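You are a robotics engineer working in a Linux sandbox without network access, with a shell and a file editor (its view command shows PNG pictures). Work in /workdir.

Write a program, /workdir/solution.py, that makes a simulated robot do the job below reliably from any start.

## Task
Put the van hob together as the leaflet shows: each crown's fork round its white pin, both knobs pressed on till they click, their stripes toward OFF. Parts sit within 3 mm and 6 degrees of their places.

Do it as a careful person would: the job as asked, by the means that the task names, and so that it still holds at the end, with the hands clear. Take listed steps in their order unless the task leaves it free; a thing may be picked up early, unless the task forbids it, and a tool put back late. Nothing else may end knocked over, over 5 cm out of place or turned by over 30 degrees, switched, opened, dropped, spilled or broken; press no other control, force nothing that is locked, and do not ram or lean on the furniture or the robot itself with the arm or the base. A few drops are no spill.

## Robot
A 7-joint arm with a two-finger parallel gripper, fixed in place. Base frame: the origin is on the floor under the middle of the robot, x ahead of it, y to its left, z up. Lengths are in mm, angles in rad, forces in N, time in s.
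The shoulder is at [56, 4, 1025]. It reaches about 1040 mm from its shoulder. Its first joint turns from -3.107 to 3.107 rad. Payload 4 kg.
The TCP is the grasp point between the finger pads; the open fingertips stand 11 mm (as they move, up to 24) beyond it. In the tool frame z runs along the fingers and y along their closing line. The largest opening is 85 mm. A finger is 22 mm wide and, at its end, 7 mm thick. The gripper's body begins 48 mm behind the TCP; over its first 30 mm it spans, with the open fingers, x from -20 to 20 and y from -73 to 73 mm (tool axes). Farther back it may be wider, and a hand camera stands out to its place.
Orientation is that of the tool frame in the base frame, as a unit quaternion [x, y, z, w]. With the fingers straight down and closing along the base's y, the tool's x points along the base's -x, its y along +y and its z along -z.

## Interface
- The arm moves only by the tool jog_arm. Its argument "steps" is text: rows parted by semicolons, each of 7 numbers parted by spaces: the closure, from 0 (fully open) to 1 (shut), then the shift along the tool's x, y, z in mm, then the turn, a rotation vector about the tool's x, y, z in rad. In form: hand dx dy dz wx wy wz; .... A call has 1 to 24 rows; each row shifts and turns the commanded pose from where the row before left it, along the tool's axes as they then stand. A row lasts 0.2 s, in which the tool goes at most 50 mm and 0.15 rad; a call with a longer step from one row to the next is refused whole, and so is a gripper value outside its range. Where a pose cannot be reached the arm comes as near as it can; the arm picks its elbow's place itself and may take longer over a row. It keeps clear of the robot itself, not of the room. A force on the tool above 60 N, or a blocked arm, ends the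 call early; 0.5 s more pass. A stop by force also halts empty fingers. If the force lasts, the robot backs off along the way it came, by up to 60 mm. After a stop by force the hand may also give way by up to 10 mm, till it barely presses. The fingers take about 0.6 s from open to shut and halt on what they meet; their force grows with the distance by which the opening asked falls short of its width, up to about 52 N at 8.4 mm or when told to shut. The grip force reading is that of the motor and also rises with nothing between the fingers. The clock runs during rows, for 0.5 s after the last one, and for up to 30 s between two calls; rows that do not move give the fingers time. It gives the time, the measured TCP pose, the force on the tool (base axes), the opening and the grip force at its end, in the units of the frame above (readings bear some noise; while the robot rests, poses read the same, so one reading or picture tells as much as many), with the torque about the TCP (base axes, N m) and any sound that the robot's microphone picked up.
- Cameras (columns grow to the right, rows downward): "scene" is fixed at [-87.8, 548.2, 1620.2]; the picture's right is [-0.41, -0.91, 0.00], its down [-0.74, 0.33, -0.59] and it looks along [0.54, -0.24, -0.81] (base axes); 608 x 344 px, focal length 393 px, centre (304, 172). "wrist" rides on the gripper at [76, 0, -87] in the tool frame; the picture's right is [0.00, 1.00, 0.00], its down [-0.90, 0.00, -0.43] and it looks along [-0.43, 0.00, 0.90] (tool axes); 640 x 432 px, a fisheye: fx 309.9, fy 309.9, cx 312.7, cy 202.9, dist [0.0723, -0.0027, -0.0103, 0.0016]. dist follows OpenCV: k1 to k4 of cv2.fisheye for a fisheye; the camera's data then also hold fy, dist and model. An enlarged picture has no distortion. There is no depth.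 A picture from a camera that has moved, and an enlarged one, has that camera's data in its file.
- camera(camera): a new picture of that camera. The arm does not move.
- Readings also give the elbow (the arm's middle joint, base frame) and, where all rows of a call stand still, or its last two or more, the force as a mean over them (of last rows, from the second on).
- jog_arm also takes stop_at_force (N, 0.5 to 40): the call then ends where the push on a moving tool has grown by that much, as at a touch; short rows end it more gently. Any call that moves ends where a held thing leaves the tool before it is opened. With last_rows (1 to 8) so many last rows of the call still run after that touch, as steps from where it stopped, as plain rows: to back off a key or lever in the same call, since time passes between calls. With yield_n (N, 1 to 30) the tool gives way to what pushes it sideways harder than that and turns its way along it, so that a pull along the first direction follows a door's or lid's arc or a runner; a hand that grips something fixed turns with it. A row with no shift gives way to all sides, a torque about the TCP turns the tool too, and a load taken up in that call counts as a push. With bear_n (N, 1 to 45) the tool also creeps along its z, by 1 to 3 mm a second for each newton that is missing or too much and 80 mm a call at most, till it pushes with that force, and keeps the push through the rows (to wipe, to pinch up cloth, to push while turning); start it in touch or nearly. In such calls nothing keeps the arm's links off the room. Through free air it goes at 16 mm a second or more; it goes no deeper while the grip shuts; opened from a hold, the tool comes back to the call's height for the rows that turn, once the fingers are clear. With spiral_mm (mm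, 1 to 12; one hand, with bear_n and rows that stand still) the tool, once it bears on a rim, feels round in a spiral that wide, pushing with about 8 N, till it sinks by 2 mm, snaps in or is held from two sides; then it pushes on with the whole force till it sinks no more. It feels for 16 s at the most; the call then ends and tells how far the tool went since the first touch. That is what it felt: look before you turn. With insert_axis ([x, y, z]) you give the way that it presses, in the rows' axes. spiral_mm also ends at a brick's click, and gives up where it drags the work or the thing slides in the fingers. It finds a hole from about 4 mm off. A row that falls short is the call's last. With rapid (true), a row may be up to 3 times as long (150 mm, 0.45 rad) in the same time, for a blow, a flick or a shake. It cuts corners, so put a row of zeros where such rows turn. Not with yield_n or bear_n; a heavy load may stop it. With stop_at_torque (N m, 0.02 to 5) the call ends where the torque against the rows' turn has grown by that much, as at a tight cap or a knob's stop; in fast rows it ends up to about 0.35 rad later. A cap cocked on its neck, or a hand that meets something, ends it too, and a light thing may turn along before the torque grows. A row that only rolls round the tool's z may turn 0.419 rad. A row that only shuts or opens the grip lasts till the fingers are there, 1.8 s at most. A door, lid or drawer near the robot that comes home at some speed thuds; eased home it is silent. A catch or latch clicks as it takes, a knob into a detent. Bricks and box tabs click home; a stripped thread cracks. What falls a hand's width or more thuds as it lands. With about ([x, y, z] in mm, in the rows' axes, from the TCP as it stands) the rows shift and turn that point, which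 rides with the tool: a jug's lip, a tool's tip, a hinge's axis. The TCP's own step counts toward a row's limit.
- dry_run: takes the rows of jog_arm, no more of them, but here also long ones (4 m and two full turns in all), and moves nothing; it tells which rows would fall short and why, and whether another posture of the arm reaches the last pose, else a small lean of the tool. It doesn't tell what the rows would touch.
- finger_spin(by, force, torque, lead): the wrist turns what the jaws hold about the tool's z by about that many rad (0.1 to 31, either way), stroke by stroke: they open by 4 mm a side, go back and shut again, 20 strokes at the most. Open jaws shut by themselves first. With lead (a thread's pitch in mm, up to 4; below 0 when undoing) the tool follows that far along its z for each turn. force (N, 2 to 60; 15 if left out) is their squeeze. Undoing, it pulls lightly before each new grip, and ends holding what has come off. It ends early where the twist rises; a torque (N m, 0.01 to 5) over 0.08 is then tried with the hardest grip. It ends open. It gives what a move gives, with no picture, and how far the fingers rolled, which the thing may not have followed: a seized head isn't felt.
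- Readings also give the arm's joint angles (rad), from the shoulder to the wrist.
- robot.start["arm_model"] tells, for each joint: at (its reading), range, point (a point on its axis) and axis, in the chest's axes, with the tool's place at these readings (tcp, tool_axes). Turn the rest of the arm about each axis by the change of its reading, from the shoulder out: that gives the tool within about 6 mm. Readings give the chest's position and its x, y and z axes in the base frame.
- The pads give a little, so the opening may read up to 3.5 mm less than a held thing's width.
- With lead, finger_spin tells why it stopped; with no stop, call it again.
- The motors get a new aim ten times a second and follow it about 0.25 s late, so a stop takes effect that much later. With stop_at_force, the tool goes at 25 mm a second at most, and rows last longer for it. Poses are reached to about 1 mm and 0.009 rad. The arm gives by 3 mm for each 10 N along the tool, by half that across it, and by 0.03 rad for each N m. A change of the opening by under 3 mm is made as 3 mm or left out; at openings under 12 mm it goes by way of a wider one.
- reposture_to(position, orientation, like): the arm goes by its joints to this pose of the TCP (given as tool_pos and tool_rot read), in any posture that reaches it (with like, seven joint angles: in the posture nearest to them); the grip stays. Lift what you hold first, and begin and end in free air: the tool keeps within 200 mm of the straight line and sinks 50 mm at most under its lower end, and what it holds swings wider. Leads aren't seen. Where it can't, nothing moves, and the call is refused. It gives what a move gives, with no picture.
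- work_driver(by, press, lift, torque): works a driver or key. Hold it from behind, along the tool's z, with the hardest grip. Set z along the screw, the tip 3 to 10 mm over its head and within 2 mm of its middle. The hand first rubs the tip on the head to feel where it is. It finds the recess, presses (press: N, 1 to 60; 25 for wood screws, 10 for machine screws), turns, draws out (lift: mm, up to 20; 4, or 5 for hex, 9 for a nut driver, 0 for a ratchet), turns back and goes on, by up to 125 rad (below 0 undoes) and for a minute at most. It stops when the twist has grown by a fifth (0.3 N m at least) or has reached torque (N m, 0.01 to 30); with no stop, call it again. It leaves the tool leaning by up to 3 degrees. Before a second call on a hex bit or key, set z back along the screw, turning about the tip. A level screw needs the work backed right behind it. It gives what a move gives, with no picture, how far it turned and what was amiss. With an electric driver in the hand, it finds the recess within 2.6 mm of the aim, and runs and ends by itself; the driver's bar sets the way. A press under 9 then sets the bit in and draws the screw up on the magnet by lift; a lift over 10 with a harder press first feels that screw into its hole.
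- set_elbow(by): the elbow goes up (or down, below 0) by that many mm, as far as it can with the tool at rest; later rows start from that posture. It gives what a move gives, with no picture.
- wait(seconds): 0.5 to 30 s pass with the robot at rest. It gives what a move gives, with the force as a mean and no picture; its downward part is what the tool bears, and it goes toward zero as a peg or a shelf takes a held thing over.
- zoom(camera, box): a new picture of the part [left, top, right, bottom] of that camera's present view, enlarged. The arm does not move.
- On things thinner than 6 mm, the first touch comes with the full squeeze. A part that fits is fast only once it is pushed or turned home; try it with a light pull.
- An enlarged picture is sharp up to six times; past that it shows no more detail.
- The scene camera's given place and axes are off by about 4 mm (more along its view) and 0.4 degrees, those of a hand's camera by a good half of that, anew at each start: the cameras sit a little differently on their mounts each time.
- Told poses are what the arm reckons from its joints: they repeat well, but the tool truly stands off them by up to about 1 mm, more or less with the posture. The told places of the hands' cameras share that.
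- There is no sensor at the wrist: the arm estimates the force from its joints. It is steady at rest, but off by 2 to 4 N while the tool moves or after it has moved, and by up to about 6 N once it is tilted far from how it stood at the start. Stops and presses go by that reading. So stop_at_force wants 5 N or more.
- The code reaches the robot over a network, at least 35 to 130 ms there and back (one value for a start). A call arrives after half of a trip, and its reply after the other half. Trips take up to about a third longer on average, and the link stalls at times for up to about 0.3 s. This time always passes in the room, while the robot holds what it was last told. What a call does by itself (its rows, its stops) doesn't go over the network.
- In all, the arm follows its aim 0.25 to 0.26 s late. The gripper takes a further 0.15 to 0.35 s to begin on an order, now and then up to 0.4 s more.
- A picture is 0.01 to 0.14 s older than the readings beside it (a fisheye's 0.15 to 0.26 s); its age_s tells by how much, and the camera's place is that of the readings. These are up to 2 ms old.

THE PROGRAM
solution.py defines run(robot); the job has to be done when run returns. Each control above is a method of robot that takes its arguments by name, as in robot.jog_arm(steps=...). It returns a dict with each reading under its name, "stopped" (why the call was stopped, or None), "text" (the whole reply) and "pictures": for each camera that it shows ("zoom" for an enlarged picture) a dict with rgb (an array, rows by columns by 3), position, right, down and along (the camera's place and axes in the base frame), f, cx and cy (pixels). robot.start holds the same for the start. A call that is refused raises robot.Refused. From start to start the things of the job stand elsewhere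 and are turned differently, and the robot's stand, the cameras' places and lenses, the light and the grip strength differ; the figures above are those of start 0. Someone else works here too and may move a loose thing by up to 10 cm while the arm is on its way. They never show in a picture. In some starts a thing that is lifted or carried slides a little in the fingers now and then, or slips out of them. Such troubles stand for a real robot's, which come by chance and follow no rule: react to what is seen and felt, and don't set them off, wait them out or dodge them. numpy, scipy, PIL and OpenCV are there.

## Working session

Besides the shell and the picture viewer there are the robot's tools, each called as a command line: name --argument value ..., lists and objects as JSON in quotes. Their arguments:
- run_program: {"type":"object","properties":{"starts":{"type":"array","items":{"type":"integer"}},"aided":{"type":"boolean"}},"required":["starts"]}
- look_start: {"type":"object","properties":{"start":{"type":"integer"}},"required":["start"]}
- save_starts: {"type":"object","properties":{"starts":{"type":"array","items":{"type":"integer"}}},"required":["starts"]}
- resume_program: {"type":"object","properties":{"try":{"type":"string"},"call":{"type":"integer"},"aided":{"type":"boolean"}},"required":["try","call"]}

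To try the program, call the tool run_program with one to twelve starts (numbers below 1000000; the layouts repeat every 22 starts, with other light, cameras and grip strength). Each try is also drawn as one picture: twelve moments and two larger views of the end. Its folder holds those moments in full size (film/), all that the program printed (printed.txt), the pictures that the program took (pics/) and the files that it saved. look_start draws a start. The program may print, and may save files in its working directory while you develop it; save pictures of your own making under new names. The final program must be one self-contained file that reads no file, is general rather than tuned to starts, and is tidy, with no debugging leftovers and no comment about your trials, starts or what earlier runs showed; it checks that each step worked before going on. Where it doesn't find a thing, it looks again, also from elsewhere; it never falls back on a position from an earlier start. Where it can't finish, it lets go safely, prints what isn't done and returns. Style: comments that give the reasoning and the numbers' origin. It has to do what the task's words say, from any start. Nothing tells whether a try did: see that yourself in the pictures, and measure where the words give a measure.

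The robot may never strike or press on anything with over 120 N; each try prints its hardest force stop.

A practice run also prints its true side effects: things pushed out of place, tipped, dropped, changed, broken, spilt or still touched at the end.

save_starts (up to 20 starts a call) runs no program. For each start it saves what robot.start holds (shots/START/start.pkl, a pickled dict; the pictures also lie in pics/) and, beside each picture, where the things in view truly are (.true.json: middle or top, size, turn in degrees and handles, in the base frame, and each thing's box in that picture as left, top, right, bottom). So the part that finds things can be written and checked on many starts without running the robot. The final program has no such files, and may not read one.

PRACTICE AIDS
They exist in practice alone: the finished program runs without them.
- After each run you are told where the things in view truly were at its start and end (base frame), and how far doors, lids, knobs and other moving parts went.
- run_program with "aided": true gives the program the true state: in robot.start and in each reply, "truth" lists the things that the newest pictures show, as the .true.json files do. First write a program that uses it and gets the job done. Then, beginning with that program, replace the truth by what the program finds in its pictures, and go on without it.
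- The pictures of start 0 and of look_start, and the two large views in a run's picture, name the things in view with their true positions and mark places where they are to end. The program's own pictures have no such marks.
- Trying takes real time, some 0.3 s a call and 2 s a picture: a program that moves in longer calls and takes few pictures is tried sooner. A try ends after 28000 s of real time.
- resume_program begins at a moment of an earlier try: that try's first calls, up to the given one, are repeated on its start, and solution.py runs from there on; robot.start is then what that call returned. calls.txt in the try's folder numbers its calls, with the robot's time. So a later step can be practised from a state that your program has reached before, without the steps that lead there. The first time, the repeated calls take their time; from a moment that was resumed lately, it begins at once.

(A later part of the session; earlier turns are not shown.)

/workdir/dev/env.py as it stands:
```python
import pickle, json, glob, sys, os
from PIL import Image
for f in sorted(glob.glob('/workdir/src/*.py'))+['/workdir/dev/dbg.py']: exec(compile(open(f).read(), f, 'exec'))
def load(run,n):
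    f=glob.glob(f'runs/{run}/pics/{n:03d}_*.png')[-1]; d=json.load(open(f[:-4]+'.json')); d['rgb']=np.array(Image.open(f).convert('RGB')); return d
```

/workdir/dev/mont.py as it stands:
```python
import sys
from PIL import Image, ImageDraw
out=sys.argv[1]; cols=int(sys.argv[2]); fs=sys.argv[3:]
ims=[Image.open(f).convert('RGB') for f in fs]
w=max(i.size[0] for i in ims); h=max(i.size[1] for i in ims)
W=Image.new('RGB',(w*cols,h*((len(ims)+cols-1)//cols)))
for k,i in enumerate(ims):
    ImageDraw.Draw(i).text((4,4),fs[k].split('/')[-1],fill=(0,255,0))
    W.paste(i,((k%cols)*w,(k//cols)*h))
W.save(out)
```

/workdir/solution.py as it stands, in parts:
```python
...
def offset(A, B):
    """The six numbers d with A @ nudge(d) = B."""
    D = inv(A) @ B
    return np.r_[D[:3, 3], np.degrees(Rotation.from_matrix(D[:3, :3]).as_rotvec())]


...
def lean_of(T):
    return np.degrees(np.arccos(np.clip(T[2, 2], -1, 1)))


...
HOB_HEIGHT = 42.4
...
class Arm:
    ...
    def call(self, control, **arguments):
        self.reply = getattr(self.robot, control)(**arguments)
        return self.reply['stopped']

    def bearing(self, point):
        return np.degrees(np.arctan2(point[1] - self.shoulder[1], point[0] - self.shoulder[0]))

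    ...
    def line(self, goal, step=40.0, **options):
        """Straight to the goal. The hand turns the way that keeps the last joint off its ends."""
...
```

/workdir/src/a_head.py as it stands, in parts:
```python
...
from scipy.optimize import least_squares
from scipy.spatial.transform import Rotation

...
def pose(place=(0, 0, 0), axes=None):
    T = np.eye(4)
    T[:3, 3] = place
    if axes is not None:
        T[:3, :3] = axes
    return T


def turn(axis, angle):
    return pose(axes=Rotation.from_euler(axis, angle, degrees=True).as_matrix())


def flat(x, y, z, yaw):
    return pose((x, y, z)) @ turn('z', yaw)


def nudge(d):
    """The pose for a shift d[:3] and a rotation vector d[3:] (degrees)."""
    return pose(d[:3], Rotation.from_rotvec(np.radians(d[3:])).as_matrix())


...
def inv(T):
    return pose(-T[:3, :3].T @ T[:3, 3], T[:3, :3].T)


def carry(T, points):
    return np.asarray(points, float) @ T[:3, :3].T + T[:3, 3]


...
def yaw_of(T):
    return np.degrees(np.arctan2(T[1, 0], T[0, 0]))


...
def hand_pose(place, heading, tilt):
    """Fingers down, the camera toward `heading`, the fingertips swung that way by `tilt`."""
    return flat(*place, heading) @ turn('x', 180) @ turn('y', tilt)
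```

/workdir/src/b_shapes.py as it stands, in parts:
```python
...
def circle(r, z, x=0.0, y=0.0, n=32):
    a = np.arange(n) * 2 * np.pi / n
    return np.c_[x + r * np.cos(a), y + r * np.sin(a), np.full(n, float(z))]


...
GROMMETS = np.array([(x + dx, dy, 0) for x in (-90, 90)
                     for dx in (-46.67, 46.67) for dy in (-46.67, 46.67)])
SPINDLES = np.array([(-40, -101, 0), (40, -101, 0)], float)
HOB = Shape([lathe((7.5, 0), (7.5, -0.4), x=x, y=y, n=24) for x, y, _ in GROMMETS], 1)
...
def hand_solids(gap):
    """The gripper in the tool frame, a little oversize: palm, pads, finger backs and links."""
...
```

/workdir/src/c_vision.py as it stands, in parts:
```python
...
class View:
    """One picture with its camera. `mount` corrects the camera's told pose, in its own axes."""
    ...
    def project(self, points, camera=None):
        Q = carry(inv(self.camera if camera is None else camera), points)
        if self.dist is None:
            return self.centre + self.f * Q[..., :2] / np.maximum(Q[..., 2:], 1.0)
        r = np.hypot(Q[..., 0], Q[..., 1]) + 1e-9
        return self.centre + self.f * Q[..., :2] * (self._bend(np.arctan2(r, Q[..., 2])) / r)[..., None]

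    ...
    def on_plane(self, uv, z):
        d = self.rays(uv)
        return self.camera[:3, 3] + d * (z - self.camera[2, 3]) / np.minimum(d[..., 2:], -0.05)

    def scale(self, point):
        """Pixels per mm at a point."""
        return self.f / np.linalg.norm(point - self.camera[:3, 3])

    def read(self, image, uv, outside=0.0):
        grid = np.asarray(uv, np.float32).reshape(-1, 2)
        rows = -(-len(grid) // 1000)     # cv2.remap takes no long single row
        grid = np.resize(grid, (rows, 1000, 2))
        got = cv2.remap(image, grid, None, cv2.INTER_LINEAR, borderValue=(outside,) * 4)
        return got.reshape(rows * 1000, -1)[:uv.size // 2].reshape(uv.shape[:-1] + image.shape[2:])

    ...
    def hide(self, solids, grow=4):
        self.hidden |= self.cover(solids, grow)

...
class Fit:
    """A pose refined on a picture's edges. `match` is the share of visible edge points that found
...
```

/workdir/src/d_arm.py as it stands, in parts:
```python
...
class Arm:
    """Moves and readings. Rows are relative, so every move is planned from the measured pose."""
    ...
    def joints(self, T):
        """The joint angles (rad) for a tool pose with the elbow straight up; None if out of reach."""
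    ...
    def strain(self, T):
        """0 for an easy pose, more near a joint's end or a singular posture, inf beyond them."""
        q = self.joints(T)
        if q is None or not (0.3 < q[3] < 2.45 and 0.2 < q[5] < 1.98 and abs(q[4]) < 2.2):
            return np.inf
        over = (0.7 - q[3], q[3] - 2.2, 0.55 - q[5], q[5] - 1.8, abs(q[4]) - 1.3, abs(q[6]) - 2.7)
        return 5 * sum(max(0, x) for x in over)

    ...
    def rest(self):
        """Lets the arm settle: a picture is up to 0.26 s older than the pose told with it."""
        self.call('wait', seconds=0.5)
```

```bash
cd /workdir; python3 dev/mont.py pics/m.png 2 runs/003_start0/pics/002_wrist.png runs/003_start0/pics/004_wrist.png runs/003_start0/pics/008_wrist.png runs/003_start0/pics/021_wrist.png; python3 - <<'E'
import json
for n in (2,4,8,21):
    d=json.load(open(f'/workdir/runs/003_start0/pics/{n:03d}_wrist.json')); print(n,{k:d[k] for k in d if k in('position','along','f','cx','cy','dist')})
E
python3 - <<'E'
import pickle
s=pickle.load(open('/workdir/shots/3/start.pkl','rb'))
print(s.keys()); print({k:v for k,v in s['pictures']['wrist'].items() if k!='rgb'}); print(s['tool_pos'], s['joint angles'])
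for i in range(20):
    s=pickle.load(open(f'/workdir/shots/{i}/start.pkl','rb'))
    print(i, s['tool_pos'], s['tool_rot'], s['joint angles'], s['chest position'], s['pictures']['scene']['position'])
E
```

```text
2 {'position': [446.9, 174.8, 1167.5], 'along': [0.3071, 0.3067, -0.9009], 'f': 309.9, 'cx': 312.7, 'cy': 202.9, 'dist': [0.0723, -0.0027, -0.0103, 0.0016]}
4 {'position': [516.0, 246.3, 1067.6], 'along': [0.3018, 0.3017, -0.9044], 'f': 309.9, 'cx': 312.7, 'cy': 202.9, 'dist': [0.0723, -0.0027, -0.0103, 0.0016]}
8 {'position': [456.4, 306.5, 988.1], 'along': [0.3011, 0.3031, -0.9042], 'f': 309.9, 'cx': 312.7, 'cy': 202.9, 'dist': [0.0723, -0.0027, -0.0103, 0.0016]}
21 {'position': [558.9, -21.0, 927.3], 'along': [0.3066, 0.3036, -0.9021], 'f': 309.9, 'cx': 312.7, 'cy': 202.9, 'dist': [0.0723, -0.0027, -0.0103, 0.0016]}
dict_keys(['stopped', 'text', 'time_s', 'tool_pos', 'tool_rot', 'force', 'moment', 'finger_gap', 'finger_force', 'joint angles', 'elbow', 'chest position', 'chest axes', 'pictures', 'arm_model'])
{'position': array([  38.7,  445.2, 1123.8]), 'right': array([-8.e-04,  1.e+00,  6.e-04]), 'down': array([9.026e-01, 4.000e-04, 4.305e-01]), 'along': array([ 4.305e-01,  9.000e-04, -9.026e-01]), 'f': 309.9, 'cx': 312.7, 'cy': 202.9, 'fy': 309.9, 'dist': array([ 0.0723, -0.0027, -0.0103,  0.0016]), 'model': 'fisheye', 'age_s': 0.174}
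[113.8, 445.5, 1036.3] [1.429, 0.347, -0.024, 1.463, 0.009, 1.33, 1.686]
0 [441.1, -39.1, 1040.4] [0.0, 1.0, 0.0, 0.0] [-2.342, -0.71, -1.426, 1.634, -0.703, 1.616, -2.22] [0.0, -0.2, 1024.8] [ -87.8  548.2 1620.2]
1 [225.4, 378.3, 1038.5] [-0.001, 1.0, 0.0, 0.0] [1.131, 0.264, -0.031, 1.574, 0.009, 1.302, 1.979] [-0.1, 0.2, 1024.8] [ 763.8 -764.3 1751.7]
2 [524.6, -81.6, 997.1] [-0.001, 1.0, 0.0, 0.001] [0.325, 0.496, 0.791, 1.494, -0.36, 1.3, -2.639] [-0.1, -0.0, 1024.7] [-714.4  535.5 1118.8]
3 [113.8, 445.5, 1036.3] [0.0, 1.0, 0.001, 0.0] [1.429, 0.347, -0.024, 1.463, 0.009, 1.33, 1.686] [0.1, -0.2, 1024.8] [ 744.6 -492.1 1489. ]
4 [439.1, 135.9, 1099.4] [-0.001, 1.0, 0.0, 0.0] [-0.429, 0.426, -1.19, 1.417, 0.394, 1.56, 2.41] [-0.0, 0.1, 1024.9] [ 742.1 -728.4 1770.4]
5 [445.6, 311.2, 1053.3] [0.0, 1.0, 0.0, 0.001] [0.646, 0.452, -0.049, 1.248, 0.023, 1.44, 2.449] [0.1, 0.1, 1024.7] [ 591.2 -437.3 1700.5]
6 [220.1, 390.7, 1024.6] [-0.002, 1.0, 0.0, 0.001] [1.161, 0.295, -0.024, 1.578, 0.009, 1.269, 1.958] [0.1, -0.1, 1024.8] [-380.3  424.9 1276.6]
7 [484.7, 245.4, 1040.8] [-0.001, 1.0, 0.0, 0.0] [0.26, 0.483, -0.435, 1.288, 0.199, 1.412, 2.461] [-0.1, 0.0, 1024.8] [1138.  -592.5 1738.5]
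8 [459.3, -11.2, 1084.2] [0.0, 1.0, -0.001, 0.0] [2.208, -0.778, 1.342, 1.522, 0.773, 1.766, 2.374] [0.0, 0.0, 1024.8] [-362.6  344.8 1263.5]
9 [454.5, -116.7, 1052.8] [-0.001, 1.0, -0.001, 0.0] [0.154, 0.271, 0.59, 1.559, -0.152, 1.36, -2.691] [-0.0, -0.1, 1024.7] [ 668.3 -390.2 1705.1]
10 [510.1, -188.1, 997.8] [-0.001, 1.0, 0.0, 0.0] [0.016, 0.511, 0.672, 1.431, -0.321, 1.311, -2.464] [0.2, -0.2, 1024.9] [ 848.4 -602.3 1506. ]
11 [447.4, -102.6, 1099.3] [0.002, 1.0, 0.003, 0.001] [-0.035, 0.209, 0.297, 1.457, -0.066, 1.485, -2.813] [0.1, -0.1, 1024.9] [-221.3  483.3 1515.9]
12 [459.7, -25.1, 1054.1] [0.0, 1.0, 0.0, 0.001] [2.152, -0.768, 1.412, 1.604, 0.759, 1.656, 2.423] [0.1, -0.1, 1024.9] [-240.7  679.9 1442.4]
13 [415.5, 200.6, 1079.9] [-0.001, 1.0, 0.001, 0.001] [0.049, 0.29, -0.63, 1.466, 0.171, 1.438, 2.463] [-0.1, 0.0, 1024.7] [-391.6  415.7 1269.7]
14 [537.4, -78.5, 1003.4] [0.0, 1.0, 0.0, 0.0] [0.271, 0.504, 0.705, 1.433, -0.328, 1.325, -2.69] [-0.1, 0.1, 1024.7] [-243.1  472.8 1508.5]
15 [432.2, -36.3, 1081.3] [0.002, 1.0, 0.001, 0.001] [2.018, -0.646, 1.403, 1.607, 0.635, 1.641, 2.536] [-0.2, -0.0, 1024.7] [-525.6  427.6 1078.8]
16 [355.1, 318.2, 1075.8] [0.0, 1.0, 0.0, 0.0] [0.794, 0.297, -0.033, 1.41, 0.009, 1.436, 2.313] [0.1, 0.0, 1024.9] [ 536.  -330.  1701.8]
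17 [459.0, -31.3, 1071.0] [0.001, 1.0, -0.001, 0.001] [2.136, -0.744, 1.407, 1.56, 0.74, 1.688, 2.461] [-0.2, 0.3, 1024.8] [-332.9  331.6 1542.6]
18 [297.4, 351.0, 1037.9] [-0.001, 1.0, 0.0, 0.0] [0.956, 0.29, -0.024, 1.541, 0.007, 1.311, 2.162] [-0.1, -0.0, 1024.7] [ 682.4 -417.1 1560.9]
19 [459.7, 3.8, 1074.4] [0.0, 1.0, 0.0, 0.0] [-0.841, 0.7, -1.625, 1.496, 0.702, 1.663, 2.421] [-0.0, 0.1, 1024.8] [-145.9  747.6 1454.4]
```

View /workdir/pics/m.png

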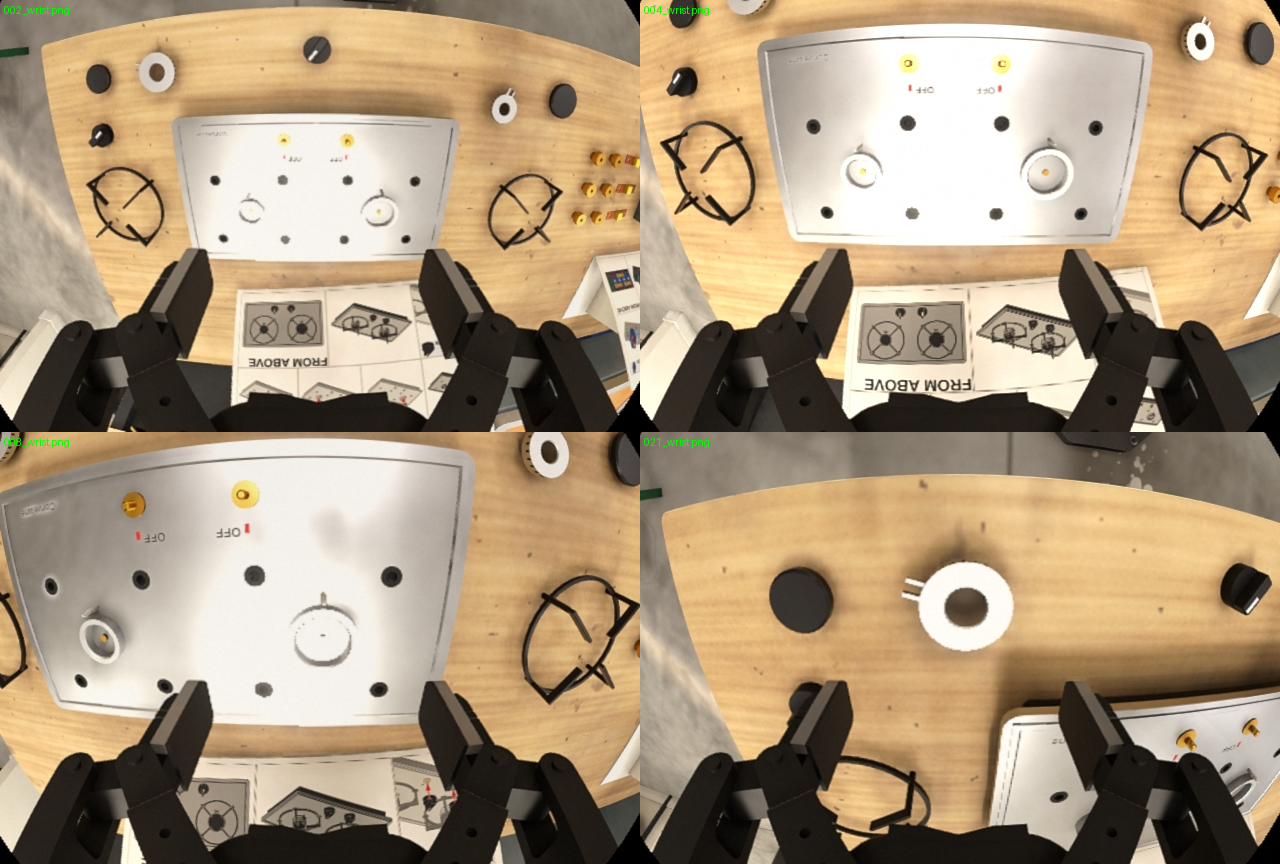

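```bash
cd /workdir; cat > src/e_eye.py <<'E'


class Eye:
    """The wrist camera. Whatever the fingers cover is marked as hidden in its pictures."""

    def __init__(self, arm):
        self.arm, self.mount = arm, np.eye(4)
        self.lens = View(arm.robot.start['pictures']['wrist'], self.mount)
        self.on_tool = inv(arm.pose) @ self.lens.told

    def _view(self, picture):
        view = View(picture, self.mount)
        view.hide([carry(self.arm.pose, s) for s in hand_solids(self.arm.gap)])
        return view

    def wide(self):
        self.arm.rest()
        return self._view(self.arm.robot.camera(camera='wrist')['pictures']['wrist'])

    def zoom(self, point, radius):
        """An enlarged picture of what lies within `radius` of a point."""
        self.arm.rest()
        camera = self.arm.pose @ self.on_tool @ self.mount
        size = np.array(self.lens.hidden.shape[::-1])
        half = min(self.lens.f * np.arctan(radius / np.linalg.norm(point - camera[:3, 3])), size[1] / 2)
        middle = np.clip(self.lens.project(point, camera), half, size - half)
        box = [int(round(x)) for x in (*(middle - half), *(middle + half))]
        return self._view(self.arm.robot.zoom(camera='wrist', box=box)['pictures']['zoom'])

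    def aim(self, point, distance, heading, tilt):
        """The tool pose that shows the point 10 degrees above the picture's middle, clear of the fingers."""
        T = hand_pose((0, 0, 0), heading, tilt)
        return pose(point - carry(T @ self.on_tool @ turn('x', 10), (0, 0, distance))) @ T

    def calibrate(self, looks, hob):
        """Solves for the camera's true seat on its mount and for the hob's pose together, from
        (view, fit) pairs of the hob. Gives that pose."""
        def misses(d):
            out = [d[:3] / 3.0, d[3:6] / 0.4, d[9:11] / 0.15]   # the mount's stated error; a level hob
            for view, fit in looks:
                uv = view.project(carry(hob @ nudge(d[6:]), fit.points), view.told @ nudge(d[:6]))
                miss = ((uv - fit.pixels) * fit.normals).sum(1) / view.scale(hob[:3, 3])
                out.append(miss / 0.1 / np.sqrt(len(miss)))     # each view is good to about 0.1 mm
            return np.concatenate(out)
        d = least_squares(misses, np.zeros(12)).x
        self.mount = nudge(d[:6])
        return hob @ nudge(d[6:])
E
cat > src/f_find.py <<'E'


# -------------------------------------------------------------------------------------- finding

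def peaks(score, spacing, count, floor):
    """Rows and columns of the highest local maxima."""
    rows, cols = np.nonzero((score == maximum_filter(score, spacing)) & (score > floor))
    order = np.argsort(-score[rows, cols])[:count]
    return rows[order], cols[order]


def dark_spots(view):
    """Pixels of small round dark spots, where the brightness curves upward in every direction."""
    depth = 0
    for size in (2.0, 3.0, 4.5):
        soft = cv2.GaussianBlur(view.rgb.mean(-1), (0, 0), size)
        xx, xy, yy = (cv2.Sobel(soft, -1, *order) / 4 for order in ((2, 0), (1, 1), (0, 2)))
        depth = np.maximum(depth, size ** 2 * ((xx + yy) / 2 - np.hypot((xx - yy) / 2, xy)))
    rows, cols = peaks(depth * (view.hidden == 0), 7, 120, 2.0)
    return np.c_[cols, rows]


def find_hob(view):
    """The hob's pose from the pattern of its grommets, or None. On a level plane 1 mm under the
    camera the pattern only appears scaled and turned, and its scale tells the height."""
    eye = view.camera[:3, 3]
    spots = (view.on_plane(dark_spots(view), eye[2] - 1) - eye)[:, :2] @ (1, 1j)
    if len(spots) < len(GROMMETS):
        return None
    pattern = GROMMETS[:, :2] @ (1, 1j)
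    first, second = (spots[k] for k in np.triu_indices(len(spots), 1))
    middle = np.tile((first + second) / 2, 2)
    # Any two spots may be the ends of one of the pattern's two long diagonals.
    factor = np.concatenate([(first - second) / (2 * corner) for corner in pattern[:2]])
    drop = 1 / np.abs(factor)
    where = middle[:, None] + factor[:, None] * pattern
    miss = cKDTree(np.c_[spots.real, spots.imag]).query(np.stack([where.real, where.imag], -1))[0]
    miss = np.minimum(miss * drop[:, None], 8).mean(1) + 8 * ((drop < 120) | (drop > 700))
    for k in np.argsort(miss)[:5]:
        place = middle[k] * drop[k]
        hob = flat(*(eye + (place.real, place.imag, -drop[k])), np.degrees(np.angle(factor[k])))
        fit = Fit(view, HOB, hob, (5, 5, 10, 0.1, 0.1, 2), reach=4)
        # The grommets look the same from the back; the brass washers mark the front.
        ways = [fit.pose, fit.pose @ turn('z', 180)]
        brass = [brassiness(view, T) for T in ways]
        if fit.match > 0.6 and len(fit.points) > 60 and max(brass) > 25 + min(brass):
            return ways[np.argmax(brass)]
    return None


def brassiness(view, hob):
    """How much redder than blue the less yellow of the two washers is than the steel round it."""
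    def tint(r, x, y):
        uv = view.project(carry(hob, circle(r, 0, x, y)))
        return np.median(view.read(view.rgb, uv) @ (1, 0, -1))
    return min(tint(6.5, x, y) - tint(15, x, y) for x, y, _ in SPINDLES)
E
sed -i 's/^from scipy.spatial.transform import Rotation/from scipy.spatial import cKDTree\nfrom scipy.spatial.transform import Rotation/' src/a_head.py
cat > dev/t1.py <<'E'
exec(open('/workdir/dev/env.py').read())
import time
class R: pass
def start(i):
    r=R(); r.start=pickle.load(open(f'/workdir/shots/{i}/start.pkl','rb')); return r
for i in range(20):
    r=start(i); a=Arm(r); e=Eye(a); v=e._view(r.start['pictures']['wrist']); t=time.time(); H=find_hob(v)
    vs=View(r.start['pictures']['scene'],np.eye(4)); 
    print(i, e.on_tool[:3,3], None if H is None else (H[:3,3], round(yaw_of(H),1), round(brassiness(v,H))), round(time.time()-t,2))
print(a.upper,a.fore,a.hand,a.shoulder)
for n in (2,4,8):
    v=View(load('003_start0',n),np.eye(4)); H=find_hob(v); print(n, None if H is None else (H[:3,3], yaw_of(H), brassiness(v,H)))
for rad in (350,400,450):
  for z in (1050,1100,1150):
    for tilt in (15,20,30):
        T=hand_pose((60+rad,0,z),0,tilt); print(rad,z,tilt,a.joints(T),a.strain(T))
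E
python3 dev/t1.py
```

```text
0 [ 75.6  -0.5 -87.7] None 0.18
1 [ 75.5   -0.45 -87.8 ] None 0.16
2 [ 75.42   0.55 -87.95] None 0.15
3 [ 75.1   -0.12 -87.5 ] None 0.16
4 [ 76.3    0.25 -88.  ] None 0.15
5 [ 75.02  -0.1  -87.65] (array([549.66, 281.05, 781.53]), np.float64(-45.2), 101) 0.08
6 [ 75.33  -0.6  -88.05] None 0.15
7 [ 75.8   -0.55 -87.6 ] None 0.15
8 [ 75.2    0.02 -87.6 ] None 0.15
9 [ 75.9   -0.22 -87.9 ] None 0.16
10 [ 75.5    0.45 -87.7 ] None 0.15
11 [ 75.12  -0.17 -87.85] None 0.15
12 [ 75.93   0.6  -87.55] None 0.14
13 [ 75.52   0.83 -87.75] (array([557.95, 283.4 , 777.34]), np.float64(-45.1), 108) 0.07
14 [ 75.   -0.1 -87.8] None 0.14
15 [ 75.92  -0.03 -88.05] (array([552.67, 354.66, 782.1 ]), np.float64(-44.9), 111) 0.08
16 [ 75.9  -0.3 -87.6] (array([620.06, 352.58, 783.78]), np.float64(-45.3), 111) 0.07
17 [ 76.42  -0.13 -87.85] (array([555.16, 355.  , 779.3 ]), np.float64(-45.4), 116) 0.08
18 [ 76.2   -0.45 -87.9 ] (array([553.02, 352.79, 781.45]), np.float64(-44.7), 109) 0.07
19 [ 76.1   0.3 -88. ] None 0.15
420.865813331842 314.4390305147432 309.5000646203512 [  60.      0.11 1024.8 ]
2 (array([585.3 , 318.31, 781.93]), np.float64(-45.30693438981936), np.float64(65.009765625))
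4 (array([585.24, 318.15, 783.79]), np.float64(-45.14409902094727), np.float64(90.12109375))
8 (array([584.53, 318.18, 783.79]), np.float64(-45.16886614875806), np.float64(115.4169921875))
350 1050 15 [-0.   -0.07  0.    1.95 -0.    1.    0.  ] 0
350 1050 20 [-0.   -0.13  0.    2.03 -0.    0.89  0.  ] 0
350 1050 30 [-0.   -0.23  0.    2.18 -0.    0.67  0.  ] 0
350 1100 15 [-0.   -0.1   0.    1.81 -0.    1.17  0.  ] 0
350 1100 20 [-0.   -0.16  0.    1.89 -0.    1.06  0.  ] 0
350 1100 30 [-0.   -0.27  0.    2.04 -0.    0.85  0.  ] 0
350 1150 15 [-0.   -0.11  0.    1.66 -0.    1.33  0.  ] 0
350 1150 20 [-0.   -0.17  0.    1.74 -0.    1.23  0.  ] 0
350 1150 30 [-0.   -0.29  0.    1.89 -0.    1.01  0.  ] 0
400 1050 15 [-0.    0.05  0.    1.83 -0.    1.    0.  ] 0
400 1050 20 [-0.   -0.01  0.    1.92 -0.    0.88  0.  ] 0
400 1050 30 [-0.   -0.1   0.    2.08 -0.    0.64  0.  ] 0
400 1100 15 [-0.    0.02  0.    1.7  -0.    1.16  0.  ] 0
400 1100 20 [-0.   -0.04  0.    1.78 -0.    1.05  0.  ] 0
400 1100 30 [-0.   -0.14  0.    1.95 -0.    0.81  0.  ] 0
400 1150 15 [-0.    0.01  0.    1.55 -0.    1.32  0.  ] 0
400 1150 20 [-0.   -0.05  0.    1.63 -0.    1.21  0.  ] 0
400 1150 30 [-0.   -0.16  0.    1.8  -0.    0.98  0.  ] 0
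450 1050 15 [-0.    0.16  0.    1.7  -0.    1.02  0.  ] 0
450 1050 20 [-0.    0.11  0.    1.79 -0.    0.89  0.  ] 0
450 1050 30 [-0.    0.02  0.    1.97 -0.    0.63  0.  ] 0
450 1100 15 [-0.    0.14  0.    1.57 -0.    1.17  0.  ] 0
450 1100 20 [-0.    0.08  0.    1.66 -0.    1.05  0.  ] 0
450 1100 30 [-0.   -0.02  0.    1.84 -0.    0.8   0.  ] 0
450 1150 15 [-0.    0.13  0.    1.42 -0.    1.33  0.  ] 0
450 1150 20 [-0.    0.07  0.    1.51 -0.    1.21  0.  ] 0
450 1150 30 [-0.   -0.04  0.    1.7  -0.    0.96  0.  ] 0
```

```bash
cd /workdir; cat > dev/shim.py <<'E'


# ======== DEV SHIM
import pickle as _pk, time as _tm, sys as _sys
np.set_printoptions(suppress=True, precision=2, linewidth=200)
_LOG = []
_old_view = Eye._view
def _view(self, picture):
    v = _old_view(self, picture)
    f = _sys._getframe(2)
    _LOG.append(dict(tag=f.f_code.co_name, up=f.f_back.f_code.co_name, T=self.arm.pose, gap=self.arm.gap, mount=self.mount, t=self.arm.reply['time_s'],
                     pic={k: x for k, x in picture.items() if k != 'rgb'}, truth=self.arm.reply.get('truth'), kind=getattr(f.f_locals.get('kind'), 'name', None)))
    v.index = len(_LOG) - 1
    _pk.dump(_LOG, open('log.pkl', 'wb'))
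    return v
Eye._view = _view
E
cat > dev/exp2.py <<'E'

def run(robot):
    arm = Arm(robot); eye = Eye(arm)
    def say(tag):
        r = arm.reply
        print(tag, r['time_s'], r['tool_pos'], r['stopped'], r['joint angles'])
    def viewpoint(point, distance, heading, tilt):
        return min(((arm.strain(T) + abs(dh) / 40 + abs(t - tilt) / 20, k, T) for k, (dh, t) in enumerate(itertools.product(range(-60, 61, 15), range(-10, 61, 5)))
                    for T in [eye.aim(point, distance, heading + dh, t)]))[2]
    b0 = arm.bearing(arm.pose[:3, 3])
    hob = None
    for db in (0, 40, -40):
        T = pose((*arm.shoulder[:2], 0)) @ turn('z', b0 + db) @ hand_pose((380, 0, 1100), 0, 30)
        arm.call('reposture_to', position=list(T[:3,3]), orientation=list(Rotation.from_matrix(T[:3,:3]).as_quat()), like=list(arm.joints(T))); say('repost')
        hob = find_hob(eye.wide())
        print('hob', None if hob is None else (hob[:3,3], yaw_of(hob)))
        if hob is not None: break
    back = yaw_of(hob) + 90
    looks = []
    for x, dist, dh, tilt, rad in ((0, 330, 0, 20, 165), (-90, 180, 70, 0, 85), (0, 280, 0, 45, 165), (90, 180, -70, 0, 85)):
        p = carry(hob, (x, 0, 0))
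        T = viewpoint(p, dist, back + dh, tilt)
        arm.line(T); say('cal'); print('   ', yaw_of(T) - back, lean_of(T), offset(T, arm.pose), arm.joints(T))
        v = eye.zoom(p, rad)
        f = Fit(v, HOB, hob, (5, 5, 5, .5, .5, 1), reach=6); print('   fit', f.match, len(f.points), offset(hob, f.pose))
        looks.append((v, f))
    hob = eye.calibrate(looks, hob)
    print('mount', offset(np.eye(4), eye.mount), 'hob', hob[:3,3], yaw_of(hob), lean_of(hob))
    for v, f in looks:
        v.camera = v.told @ eye.mount
        print('   after', offset(hob, Fit(v, HOB, hob, (5, 5, 5, .5, .5, 1), reach=2).pose))
    _pk.dump(dict(hob=hob, mount=eye.mount), open('cal.pkl', 'wb'))
    for x in (340, 115, -115, -340):
        p = carry(hob, (x, -130, -HOB_HEIGHT))
        T = viewpoint(p, 430, back, 30)
        arm.line(T); say('survey'); print('   ', yaw_of(T) - back, lean_of(T), offset(T, arm.pose), arm.joints(T))
        eye.wide()
    print(list(arm.reply.keys()))
E
cat src/*.py dev/shim.py dev/exp2.py > solution.py
```

```text
(no output)
```

run_program --starts '[1,2,3,7]' --aided true

```text
start 1: the program ran to its end; ended at 41 s after 27 calls; force stops 0; side effects: none; picture: runs/006_start1/film.png
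truly, at the start (base frame, mm): large burner crown middle [671.0, -37.0, 750.0], turned -125.0 degrees; large burner lid middle [455.0, 606.0, 747.0], turned 28.0 degrees; small burner crown middle [329.0, 284.0, 750.0], turned -108.0 degrees; small burner lid middle [782.0, -6.0, 747.0], turned -30.0 degrees; pan support middle [338.0, 489.0, 764.0], turned -138.0 degrees; pan support middle [895.0, 140.0, 764.0], turned 30.0 degrees; hob knob middle [494.0, 165.0, 753.0], turned 60.0 degrees; hob knob middle [581.0, 40.0, 753.0], turned 177.0 degrees; terminal thumb nut middle [168.0, 610.0, 751.0], turned -45.0 degrees; terminal thumb nut middle [211.0, 652.0, 751.0], turned -45.0 degrees; terminal thumb nut middle [129.0, 649.0, 751.0], turned -45.0 degrees; terminal thumb nut middle [253.0, 694.0, 751.0], turned -45.0 degrees; terminal thumb nut middle [171.0, 692.0, 751.0], turned -45.0 degrees; van hob middle [569.0, 301.0, 771.0], turned -45.0 degrees
truly, at the end (base frame, mm): large burner crown middle [671.0, -37.0, 750.0], turned -125.0 degrees; large burner lid middle [455.0, 606.0, 747.0], turned 28.0 degrees; small burner crown middle [329.0, 284.0, 750.0], turned -108.0 degrees; small burner lid middle [782.0, -6.0, 747.0], turned -30.0 degrees; pan support middle [338.0, 489.0, 764.0], turned -138.0 degrees; pan support middle [895.0, 140.0, 764.0], turned 30.0 degrees; hob knob middle [494.0, 165.0, 753.0], turned 60.0 degrees; hob knob middle [581.0, 40.0, 753.0], turned 177.0 degrees; terminal thumb nut middle [168.0, 610.0, 751.0], turned -45.0 degrees; terminal thumb nut middle [129.0, 649.0, 751.0], turned -45.0 degrees; terminal thumb nut middle [211.0, 652.0, 751.0], turned -45.0 degrees; terminal thumb nut middle [171.0, 692.0, 751.0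], turned -45.0 degrees; terminal thumb nut middle [253.0, 694.0, 751.0], turned -45.0 degrees
repost 6.4 [212.6, 348.7, 1100.0] None [1.082, -0.194, -0.056, 1.988, -0.026, 0.822, 0.031]
hob (array([586.51, 320.27, 784.7 ]), np.float64(-44.659686890343224))
cal 10.4 [539.4, 271.7, 1004.1] None [0.698, 0.398, 0.368, 1.578, -0.365, 0.899, 0.599]
    0.0 160.0 [-1.22  0.4   0.89  0.53 -0.06  0.06] [ 0.45  0.39  0.    1.57 -0.15  0.86  0.42]
   fit 1.0 300 [ 0.38 -0.58 -1.06  0.12 -0.15 -0.14]
cal 14.9 [535.2, 358.7, 870.5] None [0.703, 0.827, 0.119, 1.168, -0.091, 1.155, 1.424]
    70.00000000000001 180.0 [-0.48  0.53 -0.15  0.23 -0.28  0.18] [0.65 0.82 0.   1.17 0.   1.14 1.37]
   fit 1.0 300 [ 0.92 -2.01 -1.12  0.22  0.06 -0.09]
cal 19.5 [528.5, 218.3, 923.4] None [-0.065, 0.45, -0.246, 2.026, -1.126, 0.48, 1.902]
    15.0 140.00000000000003 [-0.03 -0.21  0.36  0.02 -0.19 -0.47] [ 0.12  0.43  0.    2.03 -1.24  0.58  1.98]
   fit 1.0 300 [ 0.05 -1.56 -1.13  0.19 -0.13 -0.19]
cal 24.9 [624.9, 267.8, 870.7] None [0.805, 1.021, 0.932, 1.044, -0.773, 1.393, -0.45]
    -70.0 180.0 [-0.39  0.56 -0.35  0.2  -0.16 -0.17] [ 0.44  0.9   0.    1.01  0.    1.23 -0.87]
   fit 1.0 300 [ 1.61  0.35 -1.57 -0.06 -0.18 -0.12]
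mount [ 1.99 -0.49  0.91 -0.14 -0.12  0.26] hob [587.14 318.24 782.59] -45.0741235835822 0.02767326060332692
   after [ 0.09  0.01  0.01  0.   -0.1   0.  ]
   after [ 0.01  0.09  0.27  0.17 -0.1   0.04]
   after [-0.26 -0.06 -0.05  0.02 -0.03 -0.  ]
   after [ 0.   -0.01 -0.18 -0.12 -0.08  0.02]
survey 29.8 [643.2, -106.6, 1042.6] None [-0.094, 0.574, 0.595, 1.293, -0.853, 1.34, 1.587]
    0.0 150.0 [-0.98 -0.7  -0.64 -0.13  0.1  -0.02] [-0.43  0.54  0.    1.27 -0.53  1.19  1.38]
survey 33.1 [484.9, 52.2, 1043.0] None [0.332, 0.08, 0.562, 1.941, -0.62, 0.927, 1.347]
    0.0 150.0 [-0.78  0.08 -0.87 -0.28  0.28 -0.21] [-0.18  0.09  0.    1.92 -0.56  0.9   1.27]
survey 36.5 [322.5, 215.5, 1044.5] None [0.508, -0.248, -0.066, 2.21, -0.197, 0.679, 0.339]
    0.0 150.0 [ 0.21 -0.22 -1.9  -0.02 -0.12 -0.1 ] [ 0.6  -0.25  0.    2.22 -0.16  0.66  0.29]
survey 39.9 [165.3, 375.8, 1043.6] None [0.272, -0.066, -1.21, 2.028, 0.386, 0.764, -0.93]
    0.0 150.0 [ 1.35  0.28 -0.08  0.13 -0.18 -0.06] [ 1.59 -0.05  0.    2.06  0.51  0.81 -1.09]
['stopped', 'text', 'time_s', 'tool_pos', 'tool_rot', 'force', 'mean force', 'moment', 'finger_gap', 'finger_force', 'joint angles', 'elbow', 'chest position', 'chest axes', 'truth', 'pictures']

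start 2: the program ran to its end; ended at 43 s after 27 calls; force stops 0; side effects: none; picture: runs/006_start2/film.png
truly, at the start (base frame, mm): large burner crown middle [743.0, -29.0, 750.0], turned 134.0 degrees; large burner lid middle [478.0, 159.0, 747.0], turned -13.0 degrees; small burner crown middle [236.0, 366.0, 750.0], turned 173.0 degrees; small burner lid middle [791.0, -125.0, 747.0], turned -14.0 degrees; pan support middle [501.0, 558.0, 764.0], turned -56.0 degrees; pan support middle [869.0, 54.0, 764.0], turned 54.0 degrees; hob knob middle [411.0, 393.0, 753.0], turned 68.0 degrees; hob knob middle [579.0, 36.0, 753.0], turned 96.0 degrees; van hob middle [640.0, 230.0, 771.0], turned -45.0 degrees
truly, at the end (base frame, mm): large burner crown middle [743.0, -29.0, 750.0], turned 134.0 degrees; large burner lid middle [478.0, 159.0, 747.0], turned -13.0 degrees; small burner crown middle [236.0, 366.0, 750.0], turned 173.0 degrees; small burner lid middle [791.0, -125.0, 747.0], turned -14.0 degrees; pan support middle [501.0, 558.0, 764.0], turned -56.0 degrees; pan support middle [869.0, 54.0, 764.0], turned 54.0 degrees; hob knob middle [411.0, 393.0, 753.0], turned 68.0 degrees; hob knob middle [579.0, 36.0, 753.0], turned 96.0 degrees; terminal thumb nut middle [239.0, 539.0, 751.0], turned -45.0 degrees; terminal thumb nut middle [199.0, 578.0, 751.0], turned -45.0 degrees; terminal thumb nut middle [281.0, 581.0, 751.0], turned -45.0 degrees; terminal thumb nut middle [242.0, 621.0, 751.0], turned -45.0 degrees; terminal thumb nut middle [324.0, 624.0, 751.0], turned -45.0 degrees
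repost 8.4 [434.4, -65.6, 1100.1] None [-0.154, -0.194, 0.019, 1.986, 0.005, 0.827, 0.0]
hob (array([660.55, 244.78, 786.67]), np.float64(-44.91084486787114))
cal 12.4 [613.2, 198.7, 1007.1] None [0.126, 0.494, -0.202, 1.408, -0.086, 0.937, 0.538]
    0.0 160.0 [ 0.6  -0.56  0.33 -0.18  0.26  0.01] [ 0.25  0.48  0.    1.41 -0.22  0.96  0.63]
   fit 0.9533333333333334 286 [-2.23  1.39  0.62  0.03 -0.09 -0.29]
cal 16.8 [607.6, 283.9, 871.7] None [0.323, 0.911, -0.356, 1.045, 0.295, 1.234, 1.363]
    70.00000000000003 180.0 [ 0.66 -0.09  0.47  0.22  0.13 -0.07] [ 0.48  0.88  0.    1.06 -0.    1.21  1.53]
   fit 1.0 300 [-5.39  2.6   0.81  0.31 -0.17 -0.2 ]
cal 21.5 [595.8, 133.0, 915.4] None [-0.675, 0.761, -0.84, 1.852, -0.443, 0.391, 1.534]
    15.0 135.0 [ 0.32  0.07 -0.49  0.03  0.11 -0.08] [-0.13  0.58  0.    1.87 -1.22  0.77  2.14]
   fit 1.0 300 [-1.93  0.36  0.3   0.02 -0.08 -0.36]
cal 26.9 [699.4, 193.1, 871.6] None [0.447, 1.044, 0.492, 0.759, -0.428, 1.412, -0.548]
    -70.0 180.0 [-0.22  0.21  0.59 -0.02 -0.11  0.16] [ 0.29  1.03  0.    0.74  0.    1.38 -0.73]
   fit 1.0 300 [-2.86  0.51  0.15 -0.21 -0.12 -0.15]
mount [-0.43 -0.5   3.81 -0.05 -0.28 -0.34] hob [658.11 248.83 783.55] -44.86576235864259 0.0031002523205442994
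   after [-0.13  0.07 -0.13 -0.01  0.06 -0.03]
   after [-0.05 -0.12  0.17 -0.05 -0.09 -0.05]
   after [ 0.28  0.12 -0.13 -0.06  0.02  0.  ]
   after [-0.04 -0.03 -0.04  0.11  0.05  0.  ]
survey 31.7 [716.2, -173.8, 1044.8] None [-0.456, 0.796, 0.072, 0.796, -0.56, 1.414, 1.34]
    7.105427357601002e-15 150.0 [ 1.05 -0.17 -0.84 -0.15  0.04 -0.12] [-0.48  0.8   0.    0.79 -0.5   1.4   1.31]
survey 35.1 [555.3, -15.0, 1043.4] None [-0.316, 0.274, 0.0, 1.684, -0.559, 1.004, 1.365]
    7.105427357601002e-15 150.0 [-0.48 -1.24 -0.1  -0.1   0.11  0.11] [-0.31  0.28  0.    1.68 -0.56  1.01  1.36]
survey 38.3 [393.0, 146.2, 1043.2] None [-0.089, -0.141, -0.216, 2.133, -0.485, 0.777, 0.941]
    7.105427357601002e-15 150.0 [-0.78  0.01 -0.05 -0.31 -0.26 -0.  ] [ 0.16 -0.14  0.    2.14 -0.44  0.76  0.89]
survey 41.5 [233.1, 305.2, 1044.6] None [-0.093, -0.398, -0.901, 2.15, -0.403, 0.747, 0.162]
    7.105427357601002e-15 150.0 [-0.18 -0.49 -1.32 -0.35 -0.16 -0.02] [ 1.25 -0.2   0.    2.18  0.35  0.71 -0.68]
['stopped', 'text', 'time_s', 'tool_pos', 'tool_rot', 'force', 'mean force', 'moment', 'finger_gap', 'finger_force', 'joint angles', 'elbow', 'chest position', 'chest axes', 'truth', 'pictures']

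start 3: the program ran to its end; ended at 40 s after 27 calls; force stops 0; side effects: none; picture: runs/006_start3/film.png
truly, at the start (base frame, mm): large burner crown middle [401.0, 206.0, 750.0], turned -58.0 degrees; large burner lid middle [322.0, 475.0, 747.0], turned 122.0 degrees; small burner crown middle [283.0, 329.0, 750.0], turned 9.0 degrees; small burner lid middle [727.0, -55.0, 747.0], turned -126.0 degrees; pan support middle [412.0, 594.0, 764.0], turned 72.0 degrees; pan support middle [832.0, 134.0, 764.0], turned -13.0 degrees; hob knob middle [347.0, 269.0, 753.0], turned -35.0 degrees; hob knob middle [593.0, 63.0, 753.0], turned -37.0 degrees; terminal thumb nut middle [168.0, 610.0, 751.0], turned -45.0 degrees; terminal thumb nut middle [129.0, 649.0, 751.0], turned -45.0 degrees; terminal thumb nut middle [211.0, 652.0, 751.0], turned -45.0 degrees; terminal thumb nut middle [171.0, 692.0, 751.0], turned -45.0 degrees; copper cell link middle [71.0, 707.0, 746.0], turned -49.0 degrees; terminal thumb nut middle [253.0, 694.0, 751.0], turned -45.0 degrees; terminal thumb nut middle [213.0, 734.0, 751.0], turned -45.0 degrees; copper cell link middle [113.0, 750.0, 746.0], turned -44.0 degrees
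truly, at the end (base frame, mm): large burner crown middle [401.0, 206.0, 750.0], turned -58.0 degrees; large burner lid middle [322.0, 475.0, 747.0], turned 122.0 degrees; small burner crown middle [283.0, 329.0, 750.0], turned 9.0 degrees; small burner lid middle [727.0, -55.0, 747.0], turned -126.0 degrees; pan support middle [412.0, 594.0, 764.0], turned 72.0 degrees; pan support middle [832.0, 134.0, 764.0], turned -13.0 degrees; hob knob middle [347.0, 269.0, 753.0], turned -35.0 degrees; hob knob middle [593.0, 63.0, 753.0], turned -37.0 degrees; terminal thumb nut middle [168.0, 610.0, 751.0], turned -45.0 degrees; terminal thumb nut middle [129.0, 649.0, 751.0], turned -45.0 degrees; terminal thumb nut middle [211.0, 652.0, 751.0], turned -45.0 degrees; terminal thumb nut middle [171.0, 692.0, 751.0], turned -45.0 degrees; terminal thumb nut middle [253.0, 694.0, 751.0], turned -45.0 degrees
repost 5.6 [105.7, 376.8, 1100.7] None [1.47, -0.194, 0.016, 1.986, 0.012, 0.829, -0.01]
hob (array([588.96, 317.21, 776.28]), np.float64(-44.90446720290238))
cal 10.1 [542.1, 271.3, 994.4] None [0.866, 0.445, 0.627, 1.592, -0.525, 0.927, 0.73]
    -7.105427357601002e-15 160.0 [-0.12 -1.28  3.1   0.55 -0.32  0.08] [ 0.45  0.4   0.    1.58 -0.15  0.84  0.43]
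   fit 1.0 300 [-2.32 -3.14  0.8   0.05 -0.03  0.07]
cal 14.4 [537.0, 356.8, 862.1] None [0.799, 0.843, 0.328, 1.196, -0.271, 1.141, 1.553]
    70.0 180.0 [ 0.32  0.19  0.13 -0.19  0.12 -0.38] [0.64 0.83 0.   1.18 0.   1.12 1.37]
   fit 1.0 300 [ 2.88 -3.02  2.39  0.03 -0.03  0.06]
cal 18.8 [530.2, 215.3, 916.3] None [0.173, 0.449, 0.082, 2.051, -1.319, 0.604, 2.063]
    15.0 140.00000000000003 [ 0.16 -0.57 -0.56 -0.23  0.3   0.05] [ 0.12  0.45  0.    2.04 -1.27  0.57  2.02]
   fit 1.0 300 [-2.58 -1.68  0.28  0.07 -0.09  0.02]
cal 24.1 [627.1, 265.4, 861.9] None [0.82, 1.061, 1.007, 1.042, -0.841, 1.415, -0.424]
    -70.0 180.0 [-1.16 -0.18  0.34 -0.14 -0.09  0.05] [ 0.44  0.91  0.    1.02  0.    1.21 -0.87]
   fit 1.0 300 [-6.37 -1.27  2.11  0.07 -0.05  0.08]
mount [ 1.67 -3.24 -5.9  -0.19 -0.11  0.24] hob [587.74 317.78 782.71] -45.09539479353536 0.02819143004072115
   after [ 0.21  0.05 -0.15 -0.07  0.01  0.02]
   after [ 0.01  0.01  0.35 -0.02 -0.22 -0.01]
   after [-0.28 -0.1   0.03 -0.11 -0.02  0.  ]
   after [-0.   -0.04  0.06  0.02  0.08  0.01]
survey 28.7 [644.7, -106.7, 1042.3] None [-0.052, 0.597, 0.684, 1.288, -0.908, 1.379, 1.613]
    0.0 150.0 [-0.73 -0.15  0.57  0.2   0.18 -0.17] [-0.43  0.54  0.    1.27 -0.53  1.19  1.38]
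survey 31.9 [486.8, 53.0, 1042.5] None [0.431, 0.091, 0.675, 1.939, -0.635, 0.939, 1.358]
    0.0 150.0 [ 0.1   0.27  0.93  0.05  0.24 -0.21] [-0.18  0.09  0.    1.92 -0.55  0.9   1.26]
survey 35.0 [324.5, 215.5, 1042.8] None [0.597, -0.244, -0.007, 2.215, -0.136, 0.66, 0.265]
    0.0 150.0 [-0.01  0.6   0.64 -0.57  0.01  0.04] [ 0.6  -0.25  0.    2.21 -0.15  0.66  0.28]
survey 38.4 [165.4, 375.0, 1044.0] None [0.515, -0.047, -1.004, 2.033, 0.44, 0.78, -0.997]
    0.0 150.0 [ 0.46  0.32 -0.35  0.02  0.26 -0.11] [ 1.59 -0.04  0.    2.05  0.51  0.82 -1.1 ]
['stopped', 'text', 'time_s', 'tool_pos', 'tool_rot', 'force', 'mean force', 'moment', 'finger_gap', 'finger_force', 'joint angles', 'elbow', 'chest position', 'chest axes', 'truth', 'pictures']

start 7: the program ran to its end; ended at 46 s after 30 calls; force stops 0; side effects: none; picture: runs/006_start7/film.png
truly, at the start (base frame, mm): large burner crown middle [639.0, 18.0, 750.0], turned 33.0 degrees; large burner lid middle [464.0, 214.0, 747.0], turned -135.0 degrees; small burner crown middle [580.0, 100.0, 750.0], turned -58.0 degrees; small burner lid middle [752.0, -21.0, 747.0], turned -77.0 degrees; pan support middle [434.0, 585.0, 764.0], turned -125.0 degrees; pan support middle [978.0, 194.0, 764.0], turned -109.0 degrees; hob knob middle [376.0, 368.0, 753.0], turned -31.0 degrees; hob knob middle [770.0, 99.0, 753.0], turned 7.0 degrees; van hob middle [640.0, 301.0, 771.0], turned -45.0 degrees
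truly, at the end (base frame, mm): large burner crown middle [639.0, 18.0, 750.0], turned 33.0 degrees; large burner lid middle [464.0, 214.0, 747.0], turned -135.0 degrees; small burner crown middle [580.0, 100.0, 750.0], turned -58.0 degrees; small burner lid middle [752.0, -21.0, 747.0], turned -77.0 degrees; pan support middle [434.0, 585.0, 764.0], turned -125.0 degrees; pan support middle [978.0, 194.0, 764.0], turned -109.0 degrees; hob knob middle [376.0, 368.0, 753.0], turned -31.0 degrees; hob knob middle [770.0, 99.0, 753.0], turned 7.0 degrees; terminal thumb nut middle [239.0, 610.0, 751.0], turned -45.0 degrees; terminal thumb nut middle [199.0, 649.0, 751.0], turned -45.0 degrees; terminal thumb nut middle [281.0, 652.0, 751.0], turned -45.0 degrees; terminal thumb nut middle [242.0, 692.0, 751.0], turned -45.0 degrees; terminal thumb nut middle [324.0, 694.0, 751.0], turned -45.0 degrees
repost 7.8 [388.4, 189.9, 1100.6] None [0.478, -0.195, -0.037, 1.988, -0.01, 0.826, 0.012]
hob None
repost 11.6 [189.6, 357.2, 1100.4] None [1.178, -0.197, -0.033, 1.991, -0.012, 0.819, 0.012]
hob (array([653.24, 315.61, 784.23]), np.float64(-45.10238648741903))
cal 15.8 [606.7, 268.6, 1005.1] None [0.63, 0.539, 0.407, 1.354, -0.431, 1.011, 0.665]
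    0.0 159.99999999999997 [ 1.29 -0.13  0.31  0.2  -0.39 -0.44] [ 0.39  0.52  0.    1.36 -0.16  0.95  0.47]
   fit 0.92 276 [-1.59  4.61  1.97 -0.06  0.05 -0.27]
cal 20.3 [602.2, 354.5, 868.6] None [0.644, 0.969, 0.182, 0.881, -0.155, 1.307, 1.503]
    70.0 180.0 [ 0.05  0.3   1.53  0.25 -0.03  0.24] [0.58 0.96 0.   0.89 0.   1.29 1.43]
   fit 1.0 300 [-1.51  3.01  1.92 -0.07 -0.   -0.3 ]
cal 24.9 [588.0, 203.0, 913.0] None [-0.126, 0.581, -0.223, 1.911, -1.253, 0.55, 2.091]
    15.000000000000014 135.0 [ 0.25 -0.54 -0.79 -0.18  0.   -0.3 ] [ 0.03  0.57  0.    1.91 -1.34  0.66  2.13]
   fit 0.9766666666666667 293 [-1.03  3.34  2.01 -0.14  0.3  -0.19]
cal 30.4 [684.5, 265.5, 866.8] None [0.737, 1.119, 0.981, 0.833, -0.801, 1.417, -0.522]
    -70.0 175.0 [ 0.18  0.77  0.59 -0.17  0.08  0.21] [ 0.43  1.01  0.    0.8   0.07  1.28 -0.89]
   fit 1.0 300 [ 0.89  6.84  1.94  0.02  0.18 -0.33]
mount [ 1.21  0.76  2.57  0.14  0.14 -0.29] hob [656.57 318.54 783.95] -45.070820657201125 0.07475139366709244
   after [-0.07  0.01 -0.14 -0.03 -0.05  0.01]
   after [-0.   -0.   -0.1  -0.04  0.05 -0.01]
   after [ 0.15  0.07 -0.04 -0.01  0.08  0.02]
   after [-0.02  0.1  -0.17  0.01  0.   -0.04]
survey 34.9 [715.1, -105.8, 1043.6] None [-0.12, 0.749, 0.606, 0.974, -0.918, 1.443, 1.449]
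    0.0 150.0 [ 1.45  1.3   0.74  0.42 -0.12 -0.31] [-0.38  0.7   0.    0.98 -0.5   1.27  1.26]
survey 38.3 [554.1, 54.3, 1043.8] None [0.379, 0.262, 0.667, 1.752, -0.733, 1.018, 1.377]
    0.0 150.0 [ 0.61 -0.75  0.35 -0.07  0.1   0.2 ] [-0.14  0.24  0.    1.73 -0.53  0.91  1.2 ]
survey 41.5 [390.8, 216.3, 1043.5] None [0.78, -0.11, 0.295, 2.11, -0.19, 0.641, 0.428]
    0.0 150.0 [-0.72 -0.77  0.26 -0.39  0.07  0.  ] [ 0.45 -0.09  0.    2.1  -0.27  0.66  0.51]
survey 44.7 [231.8, 374.8, 1044.7] None [0.925, -0.023, -0.398, 2.028, 0.391, 0.71, -0.778]
    0.0 150.0 [-0.81 -0.28 -0.85  0.12  0.26 -0.28] [ 1.34 -0.03  0.    2.03  0.41  0.72 -0.81]
['stopped', 'text', 'time_s', 'tool_pos', 'tool_rot', 'force', 'mean force', 'moment', 'finger_gap', 'finger_force', 'joint angles', 'elbow', 'chest position', 'chest axes', 'truth', 'pictures']
```

```bash
cd /workdir; ls runs/006_start7/pics | grep png | tr '\n' ' '; python3 dev/mont.py pics/m.png 2 $(ls runs/006_start7/pics/*wrist.png | sed -n '2p;4,7p') $(ls runs/006_start1/pics/*wrist.png | tail -1)
```

```text
000_scene.png 000_wrist.png 004_wrist.png 007_wrist.png 011_zoom.png 015_zoom.png 018_zoom.png 022_zoom.png 026_wrist.png 029_wrist.png 033_wrist.png 036_wrist.png 
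```

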